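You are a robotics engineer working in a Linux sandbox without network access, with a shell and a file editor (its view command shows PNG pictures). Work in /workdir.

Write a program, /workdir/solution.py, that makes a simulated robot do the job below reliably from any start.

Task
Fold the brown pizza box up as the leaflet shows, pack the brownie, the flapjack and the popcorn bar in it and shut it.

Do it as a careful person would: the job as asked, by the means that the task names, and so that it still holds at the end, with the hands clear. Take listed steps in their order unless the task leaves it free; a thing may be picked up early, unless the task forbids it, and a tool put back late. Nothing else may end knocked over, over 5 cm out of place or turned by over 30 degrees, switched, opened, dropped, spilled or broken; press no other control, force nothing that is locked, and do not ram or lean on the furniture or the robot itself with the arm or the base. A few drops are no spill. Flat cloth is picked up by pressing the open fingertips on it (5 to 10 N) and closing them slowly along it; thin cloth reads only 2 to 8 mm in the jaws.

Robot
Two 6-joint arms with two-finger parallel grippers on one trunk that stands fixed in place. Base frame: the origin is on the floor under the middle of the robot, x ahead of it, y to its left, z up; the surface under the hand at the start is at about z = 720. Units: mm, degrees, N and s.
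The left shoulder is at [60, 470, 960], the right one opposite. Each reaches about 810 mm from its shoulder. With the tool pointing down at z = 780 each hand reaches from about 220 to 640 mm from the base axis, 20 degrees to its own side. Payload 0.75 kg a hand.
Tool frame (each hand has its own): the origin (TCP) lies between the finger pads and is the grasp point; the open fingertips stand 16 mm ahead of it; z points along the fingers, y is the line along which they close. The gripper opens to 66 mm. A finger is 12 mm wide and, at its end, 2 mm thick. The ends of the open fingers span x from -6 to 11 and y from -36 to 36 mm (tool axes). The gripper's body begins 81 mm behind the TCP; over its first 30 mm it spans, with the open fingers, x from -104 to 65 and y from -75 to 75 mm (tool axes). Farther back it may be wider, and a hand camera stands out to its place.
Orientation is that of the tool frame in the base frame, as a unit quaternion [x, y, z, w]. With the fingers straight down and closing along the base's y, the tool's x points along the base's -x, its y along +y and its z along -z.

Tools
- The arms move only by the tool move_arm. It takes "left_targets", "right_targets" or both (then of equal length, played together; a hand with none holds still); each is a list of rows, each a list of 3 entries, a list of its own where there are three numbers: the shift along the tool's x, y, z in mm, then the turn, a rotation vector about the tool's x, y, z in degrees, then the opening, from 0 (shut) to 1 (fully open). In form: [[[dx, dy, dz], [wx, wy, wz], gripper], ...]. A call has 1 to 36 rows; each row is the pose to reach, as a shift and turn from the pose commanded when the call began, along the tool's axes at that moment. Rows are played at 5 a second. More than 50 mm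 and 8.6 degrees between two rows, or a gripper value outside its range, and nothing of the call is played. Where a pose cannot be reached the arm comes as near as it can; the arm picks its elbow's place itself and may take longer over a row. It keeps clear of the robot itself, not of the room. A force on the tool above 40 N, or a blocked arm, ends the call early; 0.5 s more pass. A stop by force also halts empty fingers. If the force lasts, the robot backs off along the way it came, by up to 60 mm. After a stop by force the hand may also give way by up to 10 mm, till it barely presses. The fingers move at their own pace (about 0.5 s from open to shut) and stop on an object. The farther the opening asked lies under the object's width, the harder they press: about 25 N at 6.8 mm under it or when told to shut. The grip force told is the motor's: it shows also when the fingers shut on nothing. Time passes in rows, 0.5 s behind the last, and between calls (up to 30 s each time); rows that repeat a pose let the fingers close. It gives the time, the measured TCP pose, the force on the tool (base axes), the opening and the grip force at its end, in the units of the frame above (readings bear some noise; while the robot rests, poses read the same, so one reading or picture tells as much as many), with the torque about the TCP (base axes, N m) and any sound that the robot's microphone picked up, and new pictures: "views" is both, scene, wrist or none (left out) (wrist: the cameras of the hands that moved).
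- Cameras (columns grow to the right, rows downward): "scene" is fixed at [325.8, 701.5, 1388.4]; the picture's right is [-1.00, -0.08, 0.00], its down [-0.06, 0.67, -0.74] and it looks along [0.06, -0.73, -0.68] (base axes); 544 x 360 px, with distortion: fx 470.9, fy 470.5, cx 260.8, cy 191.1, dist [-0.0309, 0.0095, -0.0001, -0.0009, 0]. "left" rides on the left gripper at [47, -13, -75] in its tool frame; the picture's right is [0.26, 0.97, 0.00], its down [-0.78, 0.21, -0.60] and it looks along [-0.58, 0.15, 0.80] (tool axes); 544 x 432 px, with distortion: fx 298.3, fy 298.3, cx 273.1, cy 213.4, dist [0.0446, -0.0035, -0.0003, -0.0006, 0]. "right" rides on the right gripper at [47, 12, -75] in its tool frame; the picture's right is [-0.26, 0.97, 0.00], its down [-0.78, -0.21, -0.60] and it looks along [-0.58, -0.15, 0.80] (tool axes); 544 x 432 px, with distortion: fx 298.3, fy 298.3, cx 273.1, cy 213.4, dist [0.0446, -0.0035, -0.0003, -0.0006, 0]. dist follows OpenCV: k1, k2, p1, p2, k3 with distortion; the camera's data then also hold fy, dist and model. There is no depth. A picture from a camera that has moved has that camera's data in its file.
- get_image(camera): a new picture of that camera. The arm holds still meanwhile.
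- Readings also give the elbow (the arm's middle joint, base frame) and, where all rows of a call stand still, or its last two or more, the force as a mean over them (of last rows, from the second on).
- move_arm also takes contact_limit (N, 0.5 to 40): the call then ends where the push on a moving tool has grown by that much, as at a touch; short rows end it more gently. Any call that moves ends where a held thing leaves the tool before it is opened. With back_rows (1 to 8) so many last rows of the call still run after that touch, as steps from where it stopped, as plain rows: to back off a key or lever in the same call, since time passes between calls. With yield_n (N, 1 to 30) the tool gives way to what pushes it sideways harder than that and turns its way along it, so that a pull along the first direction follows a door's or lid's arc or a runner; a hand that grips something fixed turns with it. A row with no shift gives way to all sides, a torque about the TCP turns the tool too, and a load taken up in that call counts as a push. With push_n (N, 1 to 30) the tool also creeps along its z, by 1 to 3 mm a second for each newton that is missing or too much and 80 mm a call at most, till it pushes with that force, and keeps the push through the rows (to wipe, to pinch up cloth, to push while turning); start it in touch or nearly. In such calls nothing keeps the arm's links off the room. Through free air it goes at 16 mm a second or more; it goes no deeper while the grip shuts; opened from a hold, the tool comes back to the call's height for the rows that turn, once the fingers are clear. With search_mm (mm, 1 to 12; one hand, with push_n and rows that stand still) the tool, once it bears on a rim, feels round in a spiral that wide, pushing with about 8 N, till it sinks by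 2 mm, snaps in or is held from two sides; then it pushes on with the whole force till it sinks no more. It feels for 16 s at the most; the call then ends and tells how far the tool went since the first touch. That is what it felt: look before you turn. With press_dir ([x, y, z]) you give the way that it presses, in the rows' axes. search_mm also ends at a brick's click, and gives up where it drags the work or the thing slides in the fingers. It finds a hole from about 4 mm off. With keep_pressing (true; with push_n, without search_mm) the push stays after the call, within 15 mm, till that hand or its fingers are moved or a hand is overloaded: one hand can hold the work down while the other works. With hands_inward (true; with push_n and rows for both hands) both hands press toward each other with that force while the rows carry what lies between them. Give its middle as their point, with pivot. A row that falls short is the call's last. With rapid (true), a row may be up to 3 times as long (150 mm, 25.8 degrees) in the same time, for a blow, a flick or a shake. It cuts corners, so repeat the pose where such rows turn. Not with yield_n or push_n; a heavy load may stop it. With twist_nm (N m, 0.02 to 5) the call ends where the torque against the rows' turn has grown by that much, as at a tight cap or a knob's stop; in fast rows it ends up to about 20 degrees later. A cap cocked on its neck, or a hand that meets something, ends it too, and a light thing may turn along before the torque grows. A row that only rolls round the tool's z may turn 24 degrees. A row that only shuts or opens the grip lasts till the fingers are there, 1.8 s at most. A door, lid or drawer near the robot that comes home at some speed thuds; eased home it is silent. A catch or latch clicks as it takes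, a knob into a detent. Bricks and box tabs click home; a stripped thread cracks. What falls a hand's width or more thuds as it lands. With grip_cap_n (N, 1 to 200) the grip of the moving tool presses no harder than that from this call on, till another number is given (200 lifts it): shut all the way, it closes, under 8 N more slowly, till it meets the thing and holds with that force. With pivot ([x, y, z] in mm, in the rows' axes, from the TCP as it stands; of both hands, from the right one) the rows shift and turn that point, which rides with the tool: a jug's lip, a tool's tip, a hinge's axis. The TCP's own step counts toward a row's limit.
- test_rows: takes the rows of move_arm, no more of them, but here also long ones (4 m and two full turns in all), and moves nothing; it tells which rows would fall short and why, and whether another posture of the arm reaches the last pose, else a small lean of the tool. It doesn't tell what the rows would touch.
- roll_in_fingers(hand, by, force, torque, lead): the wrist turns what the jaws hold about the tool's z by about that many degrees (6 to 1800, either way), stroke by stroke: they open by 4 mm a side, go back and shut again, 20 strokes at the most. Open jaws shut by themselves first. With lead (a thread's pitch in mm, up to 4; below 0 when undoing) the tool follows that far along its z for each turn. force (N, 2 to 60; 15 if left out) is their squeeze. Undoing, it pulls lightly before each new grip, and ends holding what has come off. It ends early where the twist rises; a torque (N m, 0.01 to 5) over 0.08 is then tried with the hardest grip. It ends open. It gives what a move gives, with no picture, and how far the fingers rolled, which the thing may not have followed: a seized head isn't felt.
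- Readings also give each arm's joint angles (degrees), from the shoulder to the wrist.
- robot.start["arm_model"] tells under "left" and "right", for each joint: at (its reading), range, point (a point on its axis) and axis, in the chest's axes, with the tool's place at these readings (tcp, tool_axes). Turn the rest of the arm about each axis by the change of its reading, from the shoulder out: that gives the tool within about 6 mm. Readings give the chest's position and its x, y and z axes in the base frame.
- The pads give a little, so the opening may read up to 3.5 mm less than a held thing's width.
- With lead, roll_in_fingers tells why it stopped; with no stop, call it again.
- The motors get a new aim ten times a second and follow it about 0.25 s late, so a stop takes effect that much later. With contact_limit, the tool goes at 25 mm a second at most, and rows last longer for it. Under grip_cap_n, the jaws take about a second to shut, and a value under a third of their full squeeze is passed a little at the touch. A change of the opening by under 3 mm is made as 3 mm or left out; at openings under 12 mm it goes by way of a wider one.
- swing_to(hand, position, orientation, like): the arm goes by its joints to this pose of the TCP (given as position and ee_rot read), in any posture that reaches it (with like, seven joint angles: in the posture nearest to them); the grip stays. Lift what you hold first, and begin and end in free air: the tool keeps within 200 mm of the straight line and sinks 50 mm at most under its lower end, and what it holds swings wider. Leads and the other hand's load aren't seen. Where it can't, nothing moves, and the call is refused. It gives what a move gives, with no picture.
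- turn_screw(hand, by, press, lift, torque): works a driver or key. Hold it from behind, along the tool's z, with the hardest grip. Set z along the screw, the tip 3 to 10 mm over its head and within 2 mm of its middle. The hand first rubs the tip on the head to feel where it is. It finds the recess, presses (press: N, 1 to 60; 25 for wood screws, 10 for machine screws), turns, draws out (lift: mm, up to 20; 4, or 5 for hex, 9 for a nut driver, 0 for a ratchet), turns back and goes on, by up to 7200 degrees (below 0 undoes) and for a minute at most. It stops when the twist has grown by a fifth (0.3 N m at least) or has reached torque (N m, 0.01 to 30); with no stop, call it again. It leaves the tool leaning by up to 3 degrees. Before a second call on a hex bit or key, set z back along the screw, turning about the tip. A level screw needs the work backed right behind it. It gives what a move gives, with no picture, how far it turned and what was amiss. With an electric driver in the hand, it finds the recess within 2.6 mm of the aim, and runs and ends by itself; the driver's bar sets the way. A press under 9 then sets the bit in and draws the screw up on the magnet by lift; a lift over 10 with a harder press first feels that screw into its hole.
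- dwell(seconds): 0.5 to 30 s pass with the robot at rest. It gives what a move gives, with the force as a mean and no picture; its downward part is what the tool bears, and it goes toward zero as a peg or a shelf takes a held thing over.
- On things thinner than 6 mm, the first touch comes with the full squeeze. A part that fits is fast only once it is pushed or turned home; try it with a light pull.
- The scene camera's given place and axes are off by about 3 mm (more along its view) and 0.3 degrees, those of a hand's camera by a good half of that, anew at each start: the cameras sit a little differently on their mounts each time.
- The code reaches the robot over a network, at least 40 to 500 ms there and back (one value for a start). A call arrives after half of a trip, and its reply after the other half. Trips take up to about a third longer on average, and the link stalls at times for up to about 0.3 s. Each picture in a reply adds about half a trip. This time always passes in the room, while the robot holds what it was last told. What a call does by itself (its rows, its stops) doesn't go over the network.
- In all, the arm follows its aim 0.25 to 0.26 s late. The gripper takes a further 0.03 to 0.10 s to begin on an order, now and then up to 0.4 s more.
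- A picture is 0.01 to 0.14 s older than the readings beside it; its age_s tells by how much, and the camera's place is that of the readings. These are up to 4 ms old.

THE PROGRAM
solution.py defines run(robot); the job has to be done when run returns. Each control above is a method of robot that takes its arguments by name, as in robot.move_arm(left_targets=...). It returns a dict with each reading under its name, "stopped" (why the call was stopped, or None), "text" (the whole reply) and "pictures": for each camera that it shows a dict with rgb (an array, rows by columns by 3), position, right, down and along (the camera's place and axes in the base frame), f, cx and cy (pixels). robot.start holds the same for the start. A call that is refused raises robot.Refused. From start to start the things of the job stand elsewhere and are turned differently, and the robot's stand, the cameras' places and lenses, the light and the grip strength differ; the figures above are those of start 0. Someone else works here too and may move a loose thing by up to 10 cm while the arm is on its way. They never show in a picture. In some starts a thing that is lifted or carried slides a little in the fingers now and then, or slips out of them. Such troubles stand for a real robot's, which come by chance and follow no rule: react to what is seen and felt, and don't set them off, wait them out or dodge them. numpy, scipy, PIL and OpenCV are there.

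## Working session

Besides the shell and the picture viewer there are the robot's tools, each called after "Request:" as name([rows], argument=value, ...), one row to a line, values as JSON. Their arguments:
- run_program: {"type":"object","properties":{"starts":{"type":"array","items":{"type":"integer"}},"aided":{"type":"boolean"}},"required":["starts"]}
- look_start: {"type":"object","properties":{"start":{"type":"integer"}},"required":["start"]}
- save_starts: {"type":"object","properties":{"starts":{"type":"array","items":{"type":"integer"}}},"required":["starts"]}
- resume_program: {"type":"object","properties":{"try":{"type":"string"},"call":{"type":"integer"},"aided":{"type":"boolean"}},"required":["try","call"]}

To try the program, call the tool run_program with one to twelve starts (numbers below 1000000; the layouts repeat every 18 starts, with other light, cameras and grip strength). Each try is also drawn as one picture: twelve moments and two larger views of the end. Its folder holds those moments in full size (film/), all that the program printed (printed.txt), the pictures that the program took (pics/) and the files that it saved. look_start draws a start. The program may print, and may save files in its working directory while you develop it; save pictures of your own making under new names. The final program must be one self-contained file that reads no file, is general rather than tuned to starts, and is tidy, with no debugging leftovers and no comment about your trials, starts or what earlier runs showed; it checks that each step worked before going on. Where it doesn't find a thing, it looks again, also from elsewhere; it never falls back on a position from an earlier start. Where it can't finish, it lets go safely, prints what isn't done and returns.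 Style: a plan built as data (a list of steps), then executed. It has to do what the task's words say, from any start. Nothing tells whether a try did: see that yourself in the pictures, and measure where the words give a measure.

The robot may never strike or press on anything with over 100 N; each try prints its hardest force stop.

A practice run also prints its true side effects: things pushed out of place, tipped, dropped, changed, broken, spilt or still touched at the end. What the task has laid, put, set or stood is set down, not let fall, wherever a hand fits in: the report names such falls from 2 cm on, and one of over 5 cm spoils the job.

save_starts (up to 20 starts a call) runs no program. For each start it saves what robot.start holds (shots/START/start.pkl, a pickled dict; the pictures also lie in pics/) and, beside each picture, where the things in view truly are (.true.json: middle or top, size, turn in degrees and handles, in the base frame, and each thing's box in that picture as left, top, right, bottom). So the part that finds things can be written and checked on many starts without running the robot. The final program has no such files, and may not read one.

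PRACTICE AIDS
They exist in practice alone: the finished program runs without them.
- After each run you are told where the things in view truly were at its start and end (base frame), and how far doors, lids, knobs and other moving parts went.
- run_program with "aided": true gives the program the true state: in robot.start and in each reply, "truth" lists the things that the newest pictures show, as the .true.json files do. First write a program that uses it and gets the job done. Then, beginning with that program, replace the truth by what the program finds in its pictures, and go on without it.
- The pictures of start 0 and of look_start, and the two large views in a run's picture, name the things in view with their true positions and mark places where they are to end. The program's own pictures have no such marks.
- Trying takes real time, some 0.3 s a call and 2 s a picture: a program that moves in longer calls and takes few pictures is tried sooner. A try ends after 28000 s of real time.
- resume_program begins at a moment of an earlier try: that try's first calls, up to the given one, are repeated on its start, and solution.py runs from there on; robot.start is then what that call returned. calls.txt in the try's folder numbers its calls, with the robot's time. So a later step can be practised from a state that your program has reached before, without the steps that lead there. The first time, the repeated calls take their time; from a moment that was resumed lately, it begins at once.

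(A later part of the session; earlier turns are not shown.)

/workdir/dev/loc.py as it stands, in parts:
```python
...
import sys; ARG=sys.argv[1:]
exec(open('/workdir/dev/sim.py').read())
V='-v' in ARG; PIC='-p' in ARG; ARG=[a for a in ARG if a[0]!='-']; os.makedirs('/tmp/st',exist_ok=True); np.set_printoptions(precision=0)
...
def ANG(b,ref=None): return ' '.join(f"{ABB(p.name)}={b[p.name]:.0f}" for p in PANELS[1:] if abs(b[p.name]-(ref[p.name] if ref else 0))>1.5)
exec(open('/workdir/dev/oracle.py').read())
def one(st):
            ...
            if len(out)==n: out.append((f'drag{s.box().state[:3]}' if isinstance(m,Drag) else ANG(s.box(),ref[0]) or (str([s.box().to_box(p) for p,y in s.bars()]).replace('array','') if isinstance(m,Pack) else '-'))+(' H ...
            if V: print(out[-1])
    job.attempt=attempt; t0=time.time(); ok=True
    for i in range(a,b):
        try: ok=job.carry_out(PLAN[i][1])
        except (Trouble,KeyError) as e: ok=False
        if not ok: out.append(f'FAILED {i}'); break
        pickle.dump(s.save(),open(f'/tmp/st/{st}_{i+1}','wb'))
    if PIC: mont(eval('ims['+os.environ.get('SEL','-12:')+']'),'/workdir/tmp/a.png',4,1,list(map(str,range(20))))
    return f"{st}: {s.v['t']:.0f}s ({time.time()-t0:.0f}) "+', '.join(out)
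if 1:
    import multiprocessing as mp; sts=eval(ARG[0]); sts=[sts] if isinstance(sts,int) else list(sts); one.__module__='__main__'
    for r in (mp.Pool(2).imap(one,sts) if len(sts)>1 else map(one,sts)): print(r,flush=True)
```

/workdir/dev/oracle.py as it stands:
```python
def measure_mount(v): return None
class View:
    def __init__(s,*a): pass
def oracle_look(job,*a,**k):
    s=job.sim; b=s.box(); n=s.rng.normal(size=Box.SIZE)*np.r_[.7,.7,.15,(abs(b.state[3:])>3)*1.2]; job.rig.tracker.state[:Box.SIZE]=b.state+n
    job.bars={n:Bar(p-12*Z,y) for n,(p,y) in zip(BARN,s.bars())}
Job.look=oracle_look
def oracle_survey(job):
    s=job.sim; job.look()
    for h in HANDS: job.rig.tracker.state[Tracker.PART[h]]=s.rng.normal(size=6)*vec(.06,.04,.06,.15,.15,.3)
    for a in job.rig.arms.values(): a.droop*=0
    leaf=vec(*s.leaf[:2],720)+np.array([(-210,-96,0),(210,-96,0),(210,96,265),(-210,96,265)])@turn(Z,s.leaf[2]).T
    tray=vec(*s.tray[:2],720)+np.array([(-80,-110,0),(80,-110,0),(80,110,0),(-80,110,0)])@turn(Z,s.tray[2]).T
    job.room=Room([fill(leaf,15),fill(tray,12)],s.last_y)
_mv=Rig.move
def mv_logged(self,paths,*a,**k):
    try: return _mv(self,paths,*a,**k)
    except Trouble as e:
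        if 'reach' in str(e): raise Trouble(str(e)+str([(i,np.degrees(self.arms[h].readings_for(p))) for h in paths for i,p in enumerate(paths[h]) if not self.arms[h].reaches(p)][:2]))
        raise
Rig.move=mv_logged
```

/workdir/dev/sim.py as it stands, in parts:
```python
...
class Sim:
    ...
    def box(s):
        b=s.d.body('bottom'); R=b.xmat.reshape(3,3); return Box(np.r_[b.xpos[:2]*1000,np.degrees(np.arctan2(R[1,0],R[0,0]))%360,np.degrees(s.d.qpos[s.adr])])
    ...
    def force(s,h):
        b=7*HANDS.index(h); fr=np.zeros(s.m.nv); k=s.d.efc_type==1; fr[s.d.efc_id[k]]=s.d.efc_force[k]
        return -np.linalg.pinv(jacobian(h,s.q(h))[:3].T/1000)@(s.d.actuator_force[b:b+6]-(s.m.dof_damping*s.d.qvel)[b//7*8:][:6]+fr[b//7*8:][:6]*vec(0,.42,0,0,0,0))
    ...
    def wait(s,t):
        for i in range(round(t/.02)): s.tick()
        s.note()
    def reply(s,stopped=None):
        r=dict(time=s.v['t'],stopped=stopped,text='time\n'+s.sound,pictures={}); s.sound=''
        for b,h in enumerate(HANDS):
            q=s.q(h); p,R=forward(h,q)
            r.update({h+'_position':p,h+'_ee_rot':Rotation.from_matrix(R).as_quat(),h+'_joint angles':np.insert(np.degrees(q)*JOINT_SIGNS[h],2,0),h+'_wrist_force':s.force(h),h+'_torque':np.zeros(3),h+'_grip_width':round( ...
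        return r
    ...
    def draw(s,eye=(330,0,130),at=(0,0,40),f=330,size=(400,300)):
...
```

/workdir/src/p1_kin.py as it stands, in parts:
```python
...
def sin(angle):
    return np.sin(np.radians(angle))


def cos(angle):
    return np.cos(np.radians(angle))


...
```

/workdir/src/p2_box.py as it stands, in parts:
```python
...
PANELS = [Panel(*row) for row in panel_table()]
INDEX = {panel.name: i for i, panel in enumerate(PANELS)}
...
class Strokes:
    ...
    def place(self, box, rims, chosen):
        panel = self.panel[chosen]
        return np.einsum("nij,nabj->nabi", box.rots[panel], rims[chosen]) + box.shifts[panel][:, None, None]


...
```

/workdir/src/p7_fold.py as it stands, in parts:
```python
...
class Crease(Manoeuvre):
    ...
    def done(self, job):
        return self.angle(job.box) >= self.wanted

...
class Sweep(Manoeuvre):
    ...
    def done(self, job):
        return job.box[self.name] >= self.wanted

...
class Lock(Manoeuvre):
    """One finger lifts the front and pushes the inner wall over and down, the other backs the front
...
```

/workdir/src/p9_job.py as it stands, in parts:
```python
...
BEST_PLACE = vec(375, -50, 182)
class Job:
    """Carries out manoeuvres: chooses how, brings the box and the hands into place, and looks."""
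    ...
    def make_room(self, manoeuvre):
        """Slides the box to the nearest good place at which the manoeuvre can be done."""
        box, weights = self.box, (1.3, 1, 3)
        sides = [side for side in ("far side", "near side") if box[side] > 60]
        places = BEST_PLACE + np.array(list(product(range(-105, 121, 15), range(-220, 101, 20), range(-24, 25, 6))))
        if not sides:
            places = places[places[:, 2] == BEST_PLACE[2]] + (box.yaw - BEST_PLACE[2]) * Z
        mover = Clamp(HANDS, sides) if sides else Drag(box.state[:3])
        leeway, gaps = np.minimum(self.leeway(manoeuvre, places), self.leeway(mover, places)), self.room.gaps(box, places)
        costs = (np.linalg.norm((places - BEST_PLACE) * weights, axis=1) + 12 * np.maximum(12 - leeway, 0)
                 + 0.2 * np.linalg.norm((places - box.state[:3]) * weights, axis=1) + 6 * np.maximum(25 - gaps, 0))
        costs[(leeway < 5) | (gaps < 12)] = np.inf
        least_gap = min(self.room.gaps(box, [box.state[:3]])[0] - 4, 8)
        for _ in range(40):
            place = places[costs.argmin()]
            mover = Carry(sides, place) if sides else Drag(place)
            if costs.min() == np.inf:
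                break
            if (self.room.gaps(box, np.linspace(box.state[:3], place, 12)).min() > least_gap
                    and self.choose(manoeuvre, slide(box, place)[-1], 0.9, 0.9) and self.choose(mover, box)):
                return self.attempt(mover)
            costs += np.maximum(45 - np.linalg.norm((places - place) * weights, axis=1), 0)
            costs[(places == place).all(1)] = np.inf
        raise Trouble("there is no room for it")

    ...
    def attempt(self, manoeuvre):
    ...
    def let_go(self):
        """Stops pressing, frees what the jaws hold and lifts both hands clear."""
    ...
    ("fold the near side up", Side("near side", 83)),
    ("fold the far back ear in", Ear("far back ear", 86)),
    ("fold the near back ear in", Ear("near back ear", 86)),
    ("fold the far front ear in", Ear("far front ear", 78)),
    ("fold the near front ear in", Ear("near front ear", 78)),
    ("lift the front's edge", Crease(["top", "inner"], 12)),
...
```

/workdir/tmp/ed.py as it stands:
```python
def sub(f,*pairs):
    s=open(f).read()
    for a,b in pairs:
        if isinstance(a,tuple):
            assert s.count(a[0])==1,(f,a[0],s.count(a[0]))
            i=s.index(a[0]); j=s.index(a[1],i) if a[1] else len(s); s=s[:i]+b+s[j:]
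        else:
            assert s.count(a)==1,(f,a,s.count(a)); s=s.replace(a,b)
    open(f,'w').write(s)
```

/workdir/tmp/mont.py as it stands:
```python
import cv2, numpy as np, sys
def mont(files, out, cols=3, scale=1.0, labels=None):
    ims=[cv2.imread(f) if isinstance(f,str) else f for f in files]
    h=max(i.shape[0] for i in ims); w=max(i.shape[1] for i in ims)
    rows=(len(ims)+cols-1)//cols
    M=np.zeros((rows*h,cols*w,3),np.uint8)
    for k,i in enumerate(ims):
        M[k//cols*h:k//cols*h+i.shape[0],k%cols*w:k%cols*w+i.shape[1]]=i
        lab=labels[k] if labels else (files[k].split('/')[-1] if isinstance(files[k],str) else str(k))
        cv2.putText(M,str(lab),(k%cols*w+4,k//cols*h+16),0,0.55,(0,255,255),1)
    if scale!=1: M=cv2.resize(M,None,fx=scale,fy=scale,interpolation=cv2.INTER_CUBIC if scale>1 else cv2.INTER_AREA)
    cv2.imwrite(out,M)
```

```bash
cd /workdir && cat src/p3_view.py src/p4_track.py; cat tmp/base.py
```

```text
# ----------------------------------------------------------------- pictures

TIP = vec(3.5, 0, 16.7)


def block(xs, ys, zs):
    return np.array([(x, y, z) for x in xs for y in ys for z in zs], float)


def finger_shape(sign, opening):
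    sections = (((-1.5, 9), (0, 2), 16), ((-24, 21), (5, 27), -38), ((-30, 21), (5, 27), -72))
    return np.vstack([block(xs, [sign * (opening / 2 + y) for y in ys], [z]) for xs, ys, z in sections])


def hand_shapes(opening):
    """Convex pieces of a hand in its tool frame, the two fingers first."""
    return [finger_shape(1, opening), finger_shape(-1, opening), block((-40, 24), (-76, 76), (-72, -100)),
            block((-50, 22), (-26, 26), (-100, -215)), block((-112, -45), (-24, 24), (-92, -145)),
            block((20, 66), (-24, 24), (-68, -98))]


class View:
    """One picture with its camera's place, and how strongly lines show in it."""

    def __init__(self, name, reply):
        picture = reply["pictures"][name]
        self.name, self.rgb = name, np.asarray(picture["rgb"], np.uint8)
        self.lens = np.array([[picture["f"], 0, picture["cx"]],
                              [0, picture.get("fy", picture["f"]), picture["cy"]], [0, 0, 1]])
        self.distortion = np.array(picture.get("dist", np.zeros(5)), float)
        self.eye = np.array(picture["position"], float)
        self.axes = spin(rotvec(np.column_stack([picture[key] for key in ("right", "down", "along")])))
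        self.joints = {hand: read_joints(reply, hand) for hand in HANDS}
        self.opening = {hand: reply[hand + "_grip_width"] for hand in HANDS}
        pos, rot = forward(name, self.joints[name]) if name in HANDS else (np.zeros(3), np.eye(3))
        self.mount = (self.eye - pos) @ rot, rot.T @ self.axes
        self.clear = np.ones(self.rgb.shape[:2], np.uint8)
        self.filter()

    def filter(self):
        red, green, blue = np.log(self.rgb.astype(np.float32) + 8).transpose(2, 0, 1)
        light = (red + green + blue) / 3
        slopes = []
        for channel, blur, least in ((light, 1.1, 2e-3), (green - blue, 1.6, 7e-4), (red - green, 1.6, 5e-4)):
            down, across = np.gradient(cv2.GaussianBlur(channel, (0, 0), blur))
            noise = max(1.5 * min(np.median(abs(across)), np.median(abs(down))), least)
            slopes.append((across / noise, down / noise))
        self.slopes = [np.dstack(part).astype(np.float32) for part in zip(*slopes)]
        self.bends = []
        for blur in (1.6, 3.2):
            down, across = np.gradient(cv2.GaussianBlur(light, (0, 0), blur))
            bend = np.dstack([np.gradient(across, axis=1), np.gradient(across, axis=0), np.gradient(down, axis=0)])
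            self.bends.append((bend * blur ** 2 / 0.003).astype(np.float32))

    def project(self, points):
        local = (points - self.eye) @ self.axes
        x, y = np.moveaxis(local[..., :2] / np.maximum(local[..., 2:], 1.0), -1, 0)
        k1, k2, p1, p2 = self.distortion[:4]
        r = np.minimum(x * x + y * y, 2.5)
        gain = 1 + k1 * r + k2 * r * r + np.clip(2 * (p1 * y + p2 * x), -0.01, 0.01)
        return np.stack([x * gain + p2 * r, y * gain + p1 * r], -1) * self.lens.diagonal()[:2] + self.lens[:2, 2]

    def cover(self, shapes):
        """Marks the pixels as unusable that these convex shapes may hide."""
        self.clear[:] = 1
        for shape in shapes:
            depth = (shape - self.eye) @ self.axes[:, 2] - 8
            ahead = depth > 0
            cuts = [a + (b - a) * da / (da - db) for a, da in zip(shape[ahead], depth[ahead])
                    for b, db in zip(shape[~ahead], depth[~ahead])]
            if ahead.any():
                pixels = np.clip(self.project(np.array([*shape[ahead], *cuts])), -2e4, 2e4)
                cv2.fillConvexPoly(self.clear, cv2.convexHull(pixels.astype(np.int32)), 0)
        self.clear = cv2.erode(self.clear, np.ones((11, 11), np.uint8), borderValue=0)

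    @staticmethod
    def sample(image, pixels):
        flat = pixels.reshape(-1, 2).astype(np.float32)
        grid = np.resize(flat, (len(flat) // 512 + 1, 512, 2))
        values = cv2.remap(image, grid, None, cv2.INTER_LINEAR).reshape(-1, *image.shape[2:])
        return values[:len(flat)].reshape(pixels.shape[:-1] + image.shape[2:])

    def strength(self, pixels, dark):
        """How far strokes (..., rim, sample, 2) stand out of the noise; nan where they are covered."""
        along = pixels[..., 0, -1, :] - pixels[..., 0, 0, :]
        ny, nx = np.moveaxis(unit(along) * (1, -1), -1, 0)
        across, down = (self.sample(slope, pixels).mean(-2) for slope in self.slopes)
        step = np.linalg.norm(across * nx[..., None, None] + down * ny[..., None, None], axis=-1)
        fine, coarse = (self.sample(bend, pixels[..., 0, :, :]).mean(-2) for bend in self.bends)
        share = np.clip(np.linalg.norm(along, axis=-1) / 12 - 0.7, 0, 1)[..., None]
        valley = ((fine + share * (coarse - fine)) * np.stack([nx * nx, 2 * nx * ny, ny * ny], -1)).sum(-1)
        usable = self.sample(self.clear, pixels[..., 0, ::4, :]).all(-1)
        return np.where(usable, np.where(dark, np.maximum(valley, 0), np.sqrt(step).mean(-1) ** 2), np.nan)

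    def offsets(self, pixels, dark, reach):
        """For each stroke its normal, the way along that to the line in the picture, and a weight."""
        normal = stroke_normals(pixels)
        ways = np.linspace(-1, 1, 41) * np.maximum(2.5 * reach, 4)[:, None]
        shifted = pixels[:, None] + (ways[..., None] * normal[:, None])[:, :, None, None]
        level = self.strength(shifted, dark[:, None])
        before, here, after = level[:, :-2], level[:, 1:-1], level[:, 2:]
        merit = np.where((here >= before) & (here > after), conviction(here) * here ** 0.25, 0)
        best = (merit * np.exp(-0.5 * (ways[:, 1:-1] / np.maximum(1.3 * reach, 2)[:, None]) ** 2)).argmax(1)
        rows = np.arange(len(best))
        a, b, c = before[rows, best], here[rows, best], after[rows, best]
        way = ways[rows, best + 1] + (ways[:, 1] - ways[:, 0]) * 0.5 * (a - c) / (a - 2 * b + c - 1e-9)
        found = merit[rows, best] > 0
        return normal, np.where(found, way, 0), np.where(found, conviction(b), 0)

    def peaks(self, pixels, dark):
        """From 0 to 1: how surely a line lies right on each stroke."""
        ways = vec(-5, -3.5, 3.5, 5, -1, 0, 1)[:, None] * stroke_normals(pixels)[:, None]
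        level = np.nan_to_num(self.strength(pixels[:, None] + ways[:, :, None, None], dark[:, None]))
        return conviction(np.maximum(level[:, 4:].max(1) - 0.5 * level[:, :4].mean(1), 0))


def stroke_normals(pixels):
    return unit(pixels[:, 0, -1] - pixels[:, 0, 0])[:, ::-1] * (-1, 1)


def conviction(strength):
    return strength ** 3 / (strength ** 3 + 2.5 ** 3)


# ------------------------------------------- tracking the box and the arms

def fingertip_strokes(opening):
    """The outline of both fingertips as the hand's own camera sees it."""
    upper, lower = vec(8.0, opening / 2 + 0.2, 16.9), vec(-1.6, opening / 2 + 0.2, 16.3)
    lines = [(upper, lower - upper)]
    for k in range(3):
        for start, way in ((lower, vec(-0.37, 0.105, -1) * 9), (upper + 2.6 * Y, vec(0.2, 0.44, -1) * 9)):
            lines.append((start + k * way, way))
    points = np.array([start + np.linspace(0.15, 0.85, 9)[:, None] * way for start, way in lines])
    return np.stack([np.vstack([points, points * (1, -1, 1)])] * 2, 1)


def pixel_rates(view, points, normals):
    """Pixels along each normal for each mm that its point moves."""
    return np.stack([((view.project(points + d) - view.project(points)) * normals).sum(1) for d in np.eye(3)], 1)


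def measure_mount(view):
    """The hand camera's place in the tool frame, corrected by where the fingertips show."""
    given, view.axes = view.mount
    points, shift = fingertip_strokes(view.opening[view.name]), np.zeros(3)
    slopes, view.slopes = view.slopes, [slope / 6 for slope in view.slopes]
    for reach in (9, 7, 5, 3, 2, 1.5):
        view.eye = given + shift
        normals, ways, weights = view.offsets(view.project(points), np.zeros(len(points), bool),
                                              np.full(len(points), reach))
        rates, step = -pixel_rates(view, points.mean((1, 2)), normals), np.zeros(3)
        for _ in range(4):
            trust = weights / (1 + ((ways - rates @ step) / (0.5 * reach)) ** 2)
            step = np.linalg.solve((rates.T * trust) @ rates + np.eye(3) / 9, rates.T @ (trust * ways) - shift / 9)
        shift += step
    view.slopes = slopes
    return given + shift, view.axes


def arm_shapes(hand, q, opening):
    """Convex pieces of a whole arm in the base frame, the two fingers first."""
    pos, rot, points, axes = chain(hand, q)
    shapes = [pos + shape @ rot.T for shape in hand_shapes(opening)]
    for a, b in ((points[1], points[2]), (points[2], points[3])):
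        along = unit(b - a)
        frame = np.array([along, axes[1], np.cross(along, axes[1])])
        shapes.append(a + block((-35, np.linalg.norm(b - a) + 20), (-45, 45), (-35, 35)) @ frame)
    return shapes


def joint_error_spread(hand):
    """The readings of the joints are off by some degrees, yet the fingertips by a few mm only."""
    q = inverse(hand, vec(380, 0.3 * SHOULDER[hand][1], 800), np.diag([-1.0, 1, -1]))
    rates = np.radians(jacobian(hand, q)[:3]) / 7.0
    return np.linalg.inv(np.diag(vec(1.2, 1.2, 2, 3, 3, 4) ** -2) + rates.T @ rates)


class Tracker:
    """Estimates the box's state together with the errors of the arms' and cameras' readings."""
    BOX = slice(0, Box.SIZE)
    PART = {name: slice(Box.SIZE + 6 * k, Box.SIZE + 6 * k + 6) for k, name in enumerate((*HANDS, "scene"))}
    PLAY = vec(1.0, 1.0, 1.0, 0.3, 0.3, 0.3)

    def __init__(self, mounts):
        self.mounts = mounts
        self.spread = block_diag(np.eye(Box.SIZE) * 0.01, *map(joint_error_spread, HANDS),
                                 np.diag(vec(3, 3, 4, 0.3, 0.3, 0.3) ** 2))
        self.state = np.zeros(len(self.spread))
        self.play = {hand: np.zeros(6) for hand in HANDS}
        self.screens = []

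    @property
    def box(self):
        return Box(self.state[self.BOX])

    def expect(self, box, doubt):
        """Takes the box to be about in this state; a doubt of zero keeps what is known."""
        self.state[self.BOX] = box.state
        for i in np.flatnonzero(doubt):
            self.spread[i, i] += doubt[i] ** 2

    def true_joints(self, hand, q, state=None):
        return q + np.radians((self.state if state is None else state)[self.PART[hand]])

    def aim(self, view, state=None, play=None):
        """Puts the view's camera in its true place; gives a point and its twist per unit of each error."""
        state = self.state if state is None else state
        per_degree = np.diag([1, 1, 1, *[np.radians(1)] * 3])
        if view.name in HANDS:
            play = self.play[view.name] if play is None else play
            q = self.true_joints(view.name, view.joints[view.name], state)
            pos, rot = forward(view.name, q)
            pos, rot = pos + play[:3], spin(np.radians(play[3:])) @ rot
            view.eye, view.axes = pos + rot @ self.mounts[view.name][0], rot @ self.mounts[view.name][1]
            return pos, np.hstack([np.radians(jacobian(view.name, q)), per_degree])
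        error = state[self.PART["scene"]]
        view.eye, view.axes = view.mount[0] + error[:3], spin(np.radians(error[3:])) @ view.mount[1]
        return view.eye, np.hstack([per_degree, np.zeros((6, 6))])

    def prepare(self, view):
        self.aim(view, play=np.zeros(6))
        shapes = list(self.screens)
        for hand in HANDS:
            pieces = arm_shapes(hand, self.true_joints(hand, view.joints[hand]), view.opening[hand])
            shapes += pieces[:2] if hand == view.name else pieces
        view.cover(shapes)
        return view

    @staticmethod
    def strokes_in(view, box, panels=None):
        """The strokes that the view shows: their numbers, middles and pixels, and which are dark lines."""
        rims, dark = STROKES.seen_from(box, view.eye)
        chosen = np.arange(len(dark)) if panels is None else np.flatnonzero(panels[STROKES.panel])
        points = STROKES.place(box, rims, chosen)
        pixels, middles = view.project(points), points[:, 0].mean(1)
        shown = view.sample(view.clear, pixels[:, 0, ::4]).all(1) & ((middles - view.eye) @ view.axes[:, 2] > 30)
        shown &= np.linalg.norm(pixels[:, 0, -1] - pixels[:, 0, 0], axis=1) > 2.5
        shown[shown] = ~box.hides(view.eye, middles[shown])
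        return chosen[shown], middles[shown], pixels[shown], dark[chosen[shown]]

    @staticmethod
    def box_rates(box, chosen, middles, rates):
        """Pixels that each stroke moves for each unit of the box's state."""
        columns = [rates[:, 0], rates[:, 1], np.cross(middles - box.origin, rates)[:, 2] * np.radians(1)]
        for i, panel in enumerate(PANELS[1:], 1):
            moment = np.cross(middles - box.corners(panel.name)[0], rates) @ box.rots[i] @ panel.axis
            columns.append(moment * np.radians(1) * CARRIES[i, STROKES.panel[chosen]])
        return np.stack(columns, 1)

    def refine(self, views, rounds=9, unknown_place=False):
        """Draws the model onto the pictures' lines, searching ever nearer as the doubt shrinks."""
        known = len(self.state)
        prior = np.r_[self.state, np.zeros(6 * len(views))]
        window = np.diag(np.r_[np.zeros(known), np.tile(self.PLAY ** 2, len(views))])
        window[:known, :known] = self.spread
        firmness = np.linalg.inv(window + np.diag(np.arange(len(prior)) < 3) * 1e4 * unknown_place)
        state = prior.copy()
        for _ in range(rounds):
            box, parts = Box(state[self.BOX]), []
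            for k, view in enumerate(views):
                own = np.arange(known + 6 * k, known + 6 * k + 6)
                centre, twists = self.aim(view, state, state[own])
                chosen, middles, pixels, dark = self.strokes_in(view, box)
                if len(chosen) == 0:
                    continue
                rates = pixel_rates(view, middles, stroke_normals(pixels))
                jac = np.zeros((len(chosen), len(state)))
                jac[:, self.BOX] = self.box_rates(box, chosen, middles, rates)
                jac[:, np.r_[self.PART[view.name], own]] = -np.hstack([rates, np.cross(middles - centre, rates)]) @ twists
                noise = np.hypot(0.7, 0.5 * np.linalg.norm(rates, axis=1))
                reach = np.minimum(np.sqrt(((jac @ window) * jac).sum(1) + noise ** 2), 14)
                parts.append((jac, noise, reach, *view.offsets(pixels, dark, reach)[1:]))
            if not parts:
                return
            jac, noise, reach, ways, weights = map(np.concatenate, zip(*parts))
            step = np.zeros(len(state))
            for narrow in (1.5, 1.0, 0.7, 0.5, 0.4):
                width = np.maximum(narrow * reach, 1.7 * noise)
                trust = 0.4 * weights / noise ** 2 / (1 + ((ways - jac @ step) / width) ** 2) ** 2
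                spread = np.linalg.inv(firmness + (jac.T * (trust * 1.7 * noise / width)) @ jac)
                step = spread @ (jac.T @ (trust * 1.7 * noise / width * ways) + firmness @ (prior - state))
            state += step
            window = 0.4 * window + 0.6 * spread
        self.state, self.spread = state[:known], spread[:known, :known]
        for view, play in zip(views, state[known:].reshape(-1, 6)):
            self.play[view.name] = play
            self.aim(view)

    def support(self, views, box, panels=None):
        """The conviction of each of the box's strokes that the views should show."""
        found = [np.zeros(0)]
        for view in views:
            chosen, _, pixels, dark = self.strokes_in(view, box, panels)
            if len(chosen):
                found.append(view.peaks(pixels, dark))
        return np.concatenate(found)


def blank_candidates(view, count=3):
    """Likely places (x, y, yaw) of the flat blank, from its creases and edges in a plan of the table."""
    scale, half = 2.5, 200
    centre = view.eye + view.axes[:, 2] * (TABLE_Z + CARD - view.eye[2]) / view.axes[2, 2]
    grid = np.dstack([*np.meshgrid(*[np.arange(-half, half) * scale] * 2), np.zeros((2 * half, 2 * half))])
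    light = cv2.GaussianBlur(np.log(view.rgb.astype(np.float32).mean(2) + 8), (0, 0), 1.0)
    light[view.clear == 0] = np.nan
    corner = vec(-145, -205)
    patterns = np.zeros((2, 2, 230, 116), np.float32)
    for points, outward, crease in zip(STROKES.points, STROKES.outward, STROKES.crease):
        slit = abs(abs(points[0, 0]) - SIDE_U) < 3
        if abs(outward).max() > 0.99:
            ends = np.round((points[[0, -1], :2] - corner) / scale).astype(int)
            cv2.line(patterns[int(abs(outward[1]) > 0.5), int(crease or slit)], *ends.tolist(), 1)
    found = []
    for yaw in range(0, 180, 3):
        plan = view.sample(np.pad(light, ((0, 1), (0, 1))), view.project(centre + grid @ turn(Z, yaw).T))
        plan[plan < 1] = np.nan
        scores = [0, 0]
        for axis in (0, 1):
            smooth = cv2.GaussianBlur(plan, (0, 0), sigmaX=(0.8, 2.5)[axis], sigmaY=(2.5, 0.8)[axis])
            slope = np.gradient(smooth, axis=1 - axis)
            lines = (0.5 * np.minimum(abs(slope) / 0.015, 1), np.clip(np.gradient(slope, axis=1 - axis) / 0.01, 0, 1))
            for line, pattern in zip(lines, patterns[axis]):
                line = np.nan_to_num(line - np.nanmean(line)).astype(np.float32)
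                pattern = cv2.GaussianBlur(pattern, (0, 0), 1.2) - cv2.GaussianBlur(pattern, (0, 0), 5)
                for flip in (0, 1):
                    scores[flip] += cv2.matchTemplate(np.rot90(line, 2 * flip).copy(), pattern, cv2.TM_CCORR)
        for flip, score in enumerate(scores):
            _, best, _, at = cv2.minMaxLoc(score)
            place = centre + turn(Z, yaw + 180 * flip)[:, :2] @ ((np.array(at) - half + flip) * scale - corner)
            found.append((best, vec(*place[:2], yaw + 180 * flip)))
    picked = []
    for _, place in sorted(found, key=lambda item: -item[0]):
        if all(np.linalg.norm((place - other) * (1, 1, 3)) > 25 for other in picked):
            picked.append(place)
    return picked[:count]


import glob,pickle,sys,time
sys.path.insert(0,'/workdir/tmp')
for f in sorted(glob.glob('/workdir/src/p*.py')): exec(compile(open(f).read(),f,'exec'))
from mont import mont
np.set_printoptions(precision=2,suppress=True,linewidth=220)
def loadall(p):
    L=[]
    with open(p,'rb') as f:
        while 1:
            try: L.append(pickle.load(f))
            except EOFError: return L
CEN={'front wall':(0,-116.2),'wall top':(0,-144.2),'right side':(111.1,0),'left side':(-111.1,0),'inner wall':(0,-171.5),'back wall':(0,116.3),'lid':(0,227.4),'':(0,0),'left front ear':(-111,-117.6),'right front ear':(111,-117.6),'left back ear':(-111,115.85),'right back ear':(111,115.85)}
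def flat_truth(things):
    T={t['name'][16:]:t for t in things if t['name'].startswith('brown p')}
    a=np.array([complex(*CEN[k]) for k in CEN if k in T]); b=np.array([complex(*T[k]['centre'][:2]) for k in CEN if k in T])
    yaw=np.angle(((b-b.mean())*np.conj(a-a.mean())).sum()); t=b.mean()-a.mean()*np.exp(1j*yaw); return vec(t.real,t.imag,np.degrees(yaw)%360)
def overlay(tr,v,box=None,sc=1):
    im=cv2.resize((255*(v.rgb[...,::-1]/255)**.75).astype('uint8'),None,fx=sc,fy=sc,interpolation=cv2.INTER_CUBIC); ch,m,px,dark=tr.strokes_in(v,box or tr.box)
    if len(ch):
        for p,c in zip(px,v.peaks(px,dark)): cv2.line(im,*(((p[0,[2,-3]]+.5)*sc-.5)*16).astype(int).tolist(),(0,int(255*c),int(255*(1-c))),1,cv2.LINE_AA,4)
    return im
def rundir(n): return sorted(glob.glob(f'/workdir/runs/{n}*'))[-1]
def withpics(d,r):
    for c,p in r['pictures'].items(): p['rgb']=cv2.imread(glob.glob(f"{d}/{c}_{r['n']:03d}_*.jpg")[0])[...,::-1]
    return r
def tracker_at(r):
    t=Tracker(r['track'][2]); t.state=r['track'][0].copy(); t.spread=r['track'][1].astype(float); return t
```

```bash
cd /workdir && export OMP_NUM_THREADS=1; TRIES=3 timeout 500 python3 dev/loc.py 0 0 2 -v 2>&1 | cut -c1-200 | tail -60
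```

```text
   t5 r22 e[ 1. -0. -0.] F[7. 3. 5.] g66/0 [ 369. -119.  195.]   
   t6 r2 e[0. 0. 0.] F[6. 2. 5.] g66/0 [ 369. -119.  195.]   
   t9 r9 e[0. 0. 0.] F[ 8.  4. 25.] g66/0 [ 369. -119.  195.]   
   t14 r6 e[0. 0. 0.] F[-6. -3. 13.] g62/6 [ 369. -119.  195.] FS=3  
   t20 r16 e[  5.   8. -15.] F[-11.  -5.  -6.] g0/12 [ 381. -119.  194.] FS=4  
   t25 r21 e[-1. -0. -1.] F[6. 3. 4.] g66/0 [ 387. -111.  193.] FS=4  
FS=4 HIT['leaflet/far wing:0']
   t27 r5 e[ 0. -0.  1.] F[-2. -2.  4.] g66/0 [ 387. -111.  193.]   
   t28 r2 e[-0. -0.  1.] F[-2. -2.  3.] g66/0 [ 387. -111.  193.]   
   t30 r9 e[0. 0. 0.] F[ 4.  1. 24.] g66/0 [ 387. -111.  193.]   
   t36 r6 e[0. 0. 0.] F[-6. -3. 13.] g61/6 [ 387. -111.  193.] FS=7  
   t41 r16 e[-1.  2. -2.] F[-10.  -5.   7.] g46/12 [ 379. -114.  193.] FS=35  
   t45 r16 e[-0.  0. -2.] F[6. 2. 4.] g66/0 [ 377. -115.  193.] FS=13  
FS=13
   t47 r5 e[-0.  1.  1.] F[-3. -1.  4.] g66/0 [ 377. -115.  193.]   
   t48 r3 e[ 0. -0.  0.] F[-2. -1.  3.] g66/0 [ 377. -115.  193.]   
   t51 r9 e[1. 0. 0.] F[ 4.  3. 25.] g66/0 [ 377. -115.  193.]   
   t56 r6 e[0. 0. 0.] F[-6. -3. 13.] g60/6 [ 377. -115.  193.] FS=16  
   t60 r15 e[-0.  1.  0.] F[-12.  -3.  13.] g51/0 [ 372. -117.  193.] FS=50  
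   t64 r15 e[-0. -1. -2.] F[6. 3. 4.] g66/0 [ 369. -118.  193.] FS=24  
FS=24
   t69 l21 e[-1.  0.  3.] F[-1.  2.  4.] g66/0 [ 369. -118.  193.]   
   t76 r32 e[ 0. -0.  1.] F[-2. -2.  4.] g66/0 [ 369. -118.  193.]   
   t78 l6 e[ 0. -1.  0.] F[  3. -13.   9.] g0/17 [ 369. -118.  193.]   
   t80 l7 e[0. 0. 2.] F[  2. -13.  26.] g0/17 [ 370. -118.  193.]   
   t82 r6 e[0. 1. 0.] F[2. 1. 4.] g66/0 [ 370. -118.  193.]   
   t87 r19 e[-3.  1.  1.] F[-10.  -2.  12.] g66/0 [ 365. -121.  191.] FS=137 FFE=-4 FBE=-4  
   t88 r4 e[-3.  1.  3.] F[-6.  0. 20.] g66/0 [ 365. -121.  191.] FS=136 FFE=-4 FBE=-5  
   t95 r31 e[-4.  1.  2.] F[-5.  1. 24.] g66/0 [ 365. -121.  191.] FS=137 FFE=-5 FBE=-6  
   t100 r17 e[ 0. -0. -1.] F[ 3.  0. -4.] g66/0 [ 363. -122.  191.] FS=77  
   t103 l12 e[ 4. -0. -5.] F[ 1. -2. -4.] g66/0 [ 365. -122.  190.] FS=77  
FS=77
   t104 l3 e[ 2.  0. -2.] F[ 2. -4. -2.] g66/0 [ 365. -122.  190.]   
   t106 r3 e[1. 0. 0.] F[7. 3. 5.] g66/0 [ 365. -122.  190.]   
   t108 l6 e[-3.  1.  6.] F[  4. -13.   8.] g0/17 [ 365. -122.  190.]   
   t110 l7 e[-2. -1.  2.] F[  3. -12.  24.] g0/17 [ 365. -122.  190.]   
   t112 r6 e[-1. -1.  1.] F[-2. -2.  4.] g66/0 [ 365. -122.  190.]   
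   t116 r18 e[-7.  0.  3.] F[-11.  -3.  14.] g66/0 [ 365. -122.  190.] FS=138 FFE=-6 FBE=-6  
   t118 r4 e[-7.  0.  5.] F[-6.  1. 27.] g66/0 [ 365. -122.  190.] FS=139 FFE=-7 FBE=-7  
   t125 r31 e[-9. -0.  6.] F[-5.  1. 28.] g66/0 [ 365. -122.  190.] FS=139 FFE=-7 FBE=-7  
   t129 r17 e[-2.  3. -1.] F[ 2.  1. -4.] g66/0 [ 363. -123.  189.] FS=80  
   t132 l12 e[-2. -1. -4.] F[ 1. -2. -4.] g66/0 [ 364. -124.  189.] FS=80  
FS=80
   t134 l3 e[ 0.  0. -1.] F[ 1. -2. -4.] g66/0 [ 364. -124.  189.]   
   t135 r4 e[ 2. -2.  0.] F[6. 3. 5.] g66/0 [ 364. -124.  189.]   
   t137 l6 e[-0.  1.  5.] F[  4. -13.   8.] g0/17 [ 364. -124.  189.]   
   t140 l7 e[1. 0. 2.] F[  4. -11.  25.] g0/17 [ 364. -124.  189.]   
   t142 r6 e[-0. -1.  1.] F[-2. -2.  4.] g66/0 [ 364. -124.  189.]   
   t146 r18 e[-8.  1.  3.] F[-11.  -3.  15.] g66/0 [ 364. -124.  189.] FS=139 FFE=-7 FBE=-7  
   t148 r4 e[-8.  1.  5.] F[-6.  1. 27.] g66/0 [ 364. -124.  189.] FS=139 FFE=-7 FBE=-8  
   t155 r31 e[-10.   0.   6.] F[-5.  2. 29.] g66/0 [ 364. -124.  189.] FS=139 FFE=-8 FBE=-8  
   t159 r17 e[-2.  3. -1.] F[ 2.  1. -4.] g66/0 [ 362. -125.  188.] FS=81  
   t162 l12 e[ 0. -1. -4.] F[ 1. -2. -4.] g66/0 [ 364. -125.  188.] FS=81  
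FS=81
0: 162s (18) FS=4 HIT['leaflet/far wing:0'], FS=13, FS=24, FS=77, FS=80, FS=81
```

```bash
cd /workdir && cat > dev/lock.py <<'EOF'
import sys; ARG=sys.argv[1:]
exec(open('/workdir/dev/sim.py').read()); exec(open('/workdir/dev/oracle.py').read()); np.set_printoptions(precision=0)
exec(os.environ.get('X',''))
def put(s,place,ang,mu):
    a=s.m.joint('box').qposadr[0]; y=np.radians(place[2]); s.d.qpos[a:a+7]=[place[0]/1e3,place[1]/1e3,.72,np.cos(y/2),0,0,np.sin(y/2)]
    for n,x in ang.items(): i=INDEX[n]-1; s.v['rest'][i]=x; s.d.qpos[s.adr[i]]=np.radians(x)
    for p in PANELS: s.m.geom(p.name).friction[0]=mu
    s.wait(.3); s.start=s.reply()
def one(a):
    S_,E,mu,seed=a; s=Sim(9+18*seed); g=s.rng; s.last_y=-520
    f=[(2,10,4),(3,5,9),(1,14,6),(4,8,8)][seed%4]
    put(s,BEST_PLACE+g.normal(size=3)*(10,20,4),{'far side':S_+g.normal()*1.5,'near side':S_+g.normal()*1.5,'far back ear':92,'near back ear':92,'far front ear':E+g.normal()*3,'near front ear':E+g.normal()*3,**dict(zip(Lock.HINGES,f))},mu)
    job=Job(s); job.sim=s; oracle_survey(job); out=''; ims=[]
    def each(i,T):
        b=s.box()
        if b['front']>10 and i%2==0:
            print(len(ims),i,*[f'{b[n]:.0f}' for n in('front','top','inner')],'|',*[f'{b[n]:.0f}' for n in('far side','far front ear','near side','near front ear')],s.force('left')@b.axes,f'g{s.d.qpos[6]*2000:.0f}',b.state[:3])
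            if 'EYE' in os.environ: ims.append(s.draw(*eval(os.environ['EYE'])))
            else: ims.append(0)
    if len(J)==1: s.each=each
    m=Lock()
    for k in range(int(os.environ.get('TRIES',1))):
        try: job.attempt(m)
        except Trouble as e:
            out+='!'
            try: job.let_go(); job.look()
            except Trouble: pass
        if m.done(job): out+='Y'; break
        out+='n'
    if len(J)==1 and 'EYE' in os.environ: mont(eval('ims['+os.environ.get('SEL','-12:')+']'),'/workdir/tmp/a.png',4,1,list(map(str,range(20))))
    return out+f'({s.peak[0]:.0f},{max(s.peak[INDEX[n]-1] for n in("far front ear","near front ear")):.0f})'
J=list(product(*eval(ARG[0]))); import multiprocessing as mp; one.__module__='__main__'; n=len(eval(ARG[0])[-1])
R=mp.Pool(2).map(one,J,1) if len(J)>1 else [one(J[0])]
for i in range(0,len(J),n): print(J[i][:3],*R[i:i+n])
EOF
export OMP_NUM_THREADS=1; time python3 dev/lock.py '[(78,83,87),(55,70,85),(.6,),range(4)]'
```

```text
(78, 55, 0.6) !n(99,128) !n(3,59) !n(101,132) n(4,58)
(78, 70, 0.6) !n(95,115) !n(3,74) !n(96,119) n(4,73)
(78, 85, 0.6) n(93,108) !n(3,89) !n(94,109) n(4,88)
(83, 55, 0.6) !n(93,110) !n(3,59) !n(93,113) n(4,58)
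(83, 70, 0.6) Y(92,100) !n(3,74) Y(92,100) n(4,73)
(83, 85, 0.6) Y(90,93) !n(3,89) Y(90,94) n(4,88)
(87, 55, 0.6) Y(90,90) !n(3,59) Y(90,90) n(4,58)
(87, 70, 0.6) Y(90,90) !n(3,74) Y(90,90) n(4,73)
(87, 85, 0.6) Y(90,90) !n(3,89) Y(90,91) n(4,88)
real	1m9.059s
user	2m15.016s
sys	0m0.276s
```

```bash
cd /workdir && python3 - <<'EOF'
exec(open('tmp/ed.py').read())
sub('dev/lock.py',("out+='!'","out+='!'+str(e)[-7:-1]"),("g.normal(size=3)*(10,20,4)","g.normal(size=3)*(5,10,2)+(0,20,0)"))
EOF
export OMP_NUM_THREADS=1; time python3 dev/lock.py '[(80,83,86),(75,85,95),(.6,),range(4)]'
```

```text
(80, 75, 0.6) !(forcen(91,141) n(3,79) n(1,72) !(forcen(4,78)
(80, 85, 0.6) !(forcen(89,138) n(3,89) n(1,82) !(forcen(4,88)
(80, 95, 0.6) !(forcen(87,138) n(3,99) n(1,92) !(forcen(4,98)
(83, 75, 0.6) !(forcen(86,131) n(3,79) n(1,72) !(forcen(4,78)
(83, 85, 0.6) !(forcen(83,122) n(3,89) n(1,82) !(forcen(4,88)
(83, 95, 0.6) !(forcen(85,128) n(3,99) n(1,92) !(forcen(4,98)
(86, 75, 0.6) Y(91,96) n(3,79) n(1,72) !(forcen(4,78)
(86, 85, 0.6) Y(91,101) n(3,89) n(1,82) !(forcen(4,88)
(86, 95, 0.6) !(forcen(73,111) n(3,99) n(1,92) !(forcen(4,98)
real	1m4.725s
user	2m6.786s
sys	0m0.314s
```

```bash
cd /workdir && export OMP_NUM_THREADS=1; X="
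_c=Job.choose
def ch(s,m,*a,**k):
    w=_c(s,m,*a,**k)
    if not a[1:]: print(type(m).__name__,a[0].state[:3],w and (w.ease,w.hand,w.how,w.hold and w.hold.how[0]))
    return w
Job.choose=ch" EYE="(330,-60,100),(0,-60,40)" SEL="-24::2" python3 dev/lock.py '[(86,),(95,),(.6,),[0]]'; X="
_c=Job.choose
def ch(s,m,*a,**k):
    w=_c(s,m,*a,**k)
    if not a[1:]: print(type(m).__name__,a[0].state[:3],w and (w.ease,w.hand,w.how,w.hold and w.hold.how[0]))
    return w
Job.choose=ch" python3 dev/lock.py '[(86,),(95,),(.6,),[3]]'
```

```text
Lock [378. -40. 178.] (np.float64(0.5973316825474047), 'left', (-20, -90, 0), array([ 0., 45.,  3.]))
0 18 12 45 27 | 85 97 84 95 [ 2. -7.  0.] g25 [378. -40. 178.]
1 20 17 51 28 | 85 97 84 95 [  6. -10.   8.] g32 [378. -40. 178.]
2 22 18 58 30 | 85 97 84 95 [  5. -10.   7.] g39 [378. -40. 178.]
3 24 23 62 31 | 85 97 84 95 [ 5. -9.  8.] g46 [378. -40. 178.]
4 26 30 65 33 | 85 97 84 95 [ 5. -9.  8.] g55 [378. -40. 178.]
5 28 38 67 34 | 85 97 84 95 [ 5. -9.  8.] g59 [378. -40. 178.]
6 30 43 69 34 | 85 97 84 95 [ 5. -9.  8.] g60 [378. -40. 178.]
7 32 49 70 34 | 85 97 84 95 [ 5. -9.  9.] g60 [378. -40. 178.]
8 34 56 70 34 | 85 97 84 95 [ 5. -9.  9.] g60 [378. -40. 178.]
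9 0 62 73 36 | 86 97 85 98 [ 5. -9. 11.] g60 [378. -40. 178.]
10 2 67 73 40 | 89 103 89 105 [ 5. -8. 13.] g60 [378. -40. 178.]
11 4 72 69 46 | 92 108 92 110 [  9. -12.  22.] g60 [378. -40. 178.]
12 6 73 63 53 | 92 108 92 110 [ 12. -16.  33.] g54 [378. -40. 178.]
13 0 58 36 25 | 85 98 84 96 [ 0. -0.  2.] g59 [378. -40. 178.]
14 2 53 36 25 | 85 97 84 95 [-0. -0.  3.] g59 [378. -40. 178.]
15 4 55 36 25 | 85 97 84 95 [-5.  6. -8.] g58 [378. -40. 178.]
16 6 65 36 25 | 85 97 84 95 [-2.  1. -8.] g59 [378. -40. 178.]
17 8 48 41 28 | 85 97 84 95 [ 2. -3. -3.] g58 [378. -40. 178.]
18 10 35 36 25 | 85 97 84 95 [ 1. -2. -3.] g66 [378. -40. 178.]
19 0 35 36 25 | 85 97 84 95 [ 2. -2. -3.] g66 [378. -40. 178.]
20 2 35 36 25 | 85 97 84 95 [ 2. -2. -3.] g66 [378. -40. 178.]
21 4 35 36 25 | 85 97 84 95 [ 2. -2. -3.] g66 [378. -40. 178.]
22 6 35 36 25 | 85 97 84 95 [ 2. -2. -3.] g66 [378. -40. 178.]
23 8 35 36 25 | 85 97 84 95 [ 2. -2. -3.] g66 [378. -40. 178.]
24 10 35 36 25 | 85 97 84 95 [ 2. -2. -3.] g66 [378. -40. 178.]
25 12 35 36 25 | 85 97 84 95 [ 2. -2. -3.] g66 [378. -40. 178.]
26 14 35 36 25 | 85 97 84 95 [ 2. -2. -3.] g66 [378. -40. 178.]
27 16 35 36 25 | 85 97 84 95 [ 2. -2. -3.] g66 [378. -40. 178.]
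(86, 95, 0.6) !(forcen(73,111)
Lock [378. -21. 182.] (np.float64(0.6121005942459865), 'left', (20, -90, 0), array([ 0., 45.,  3.]))
(86, 95, 0.6) !(forcen(4,98)
```

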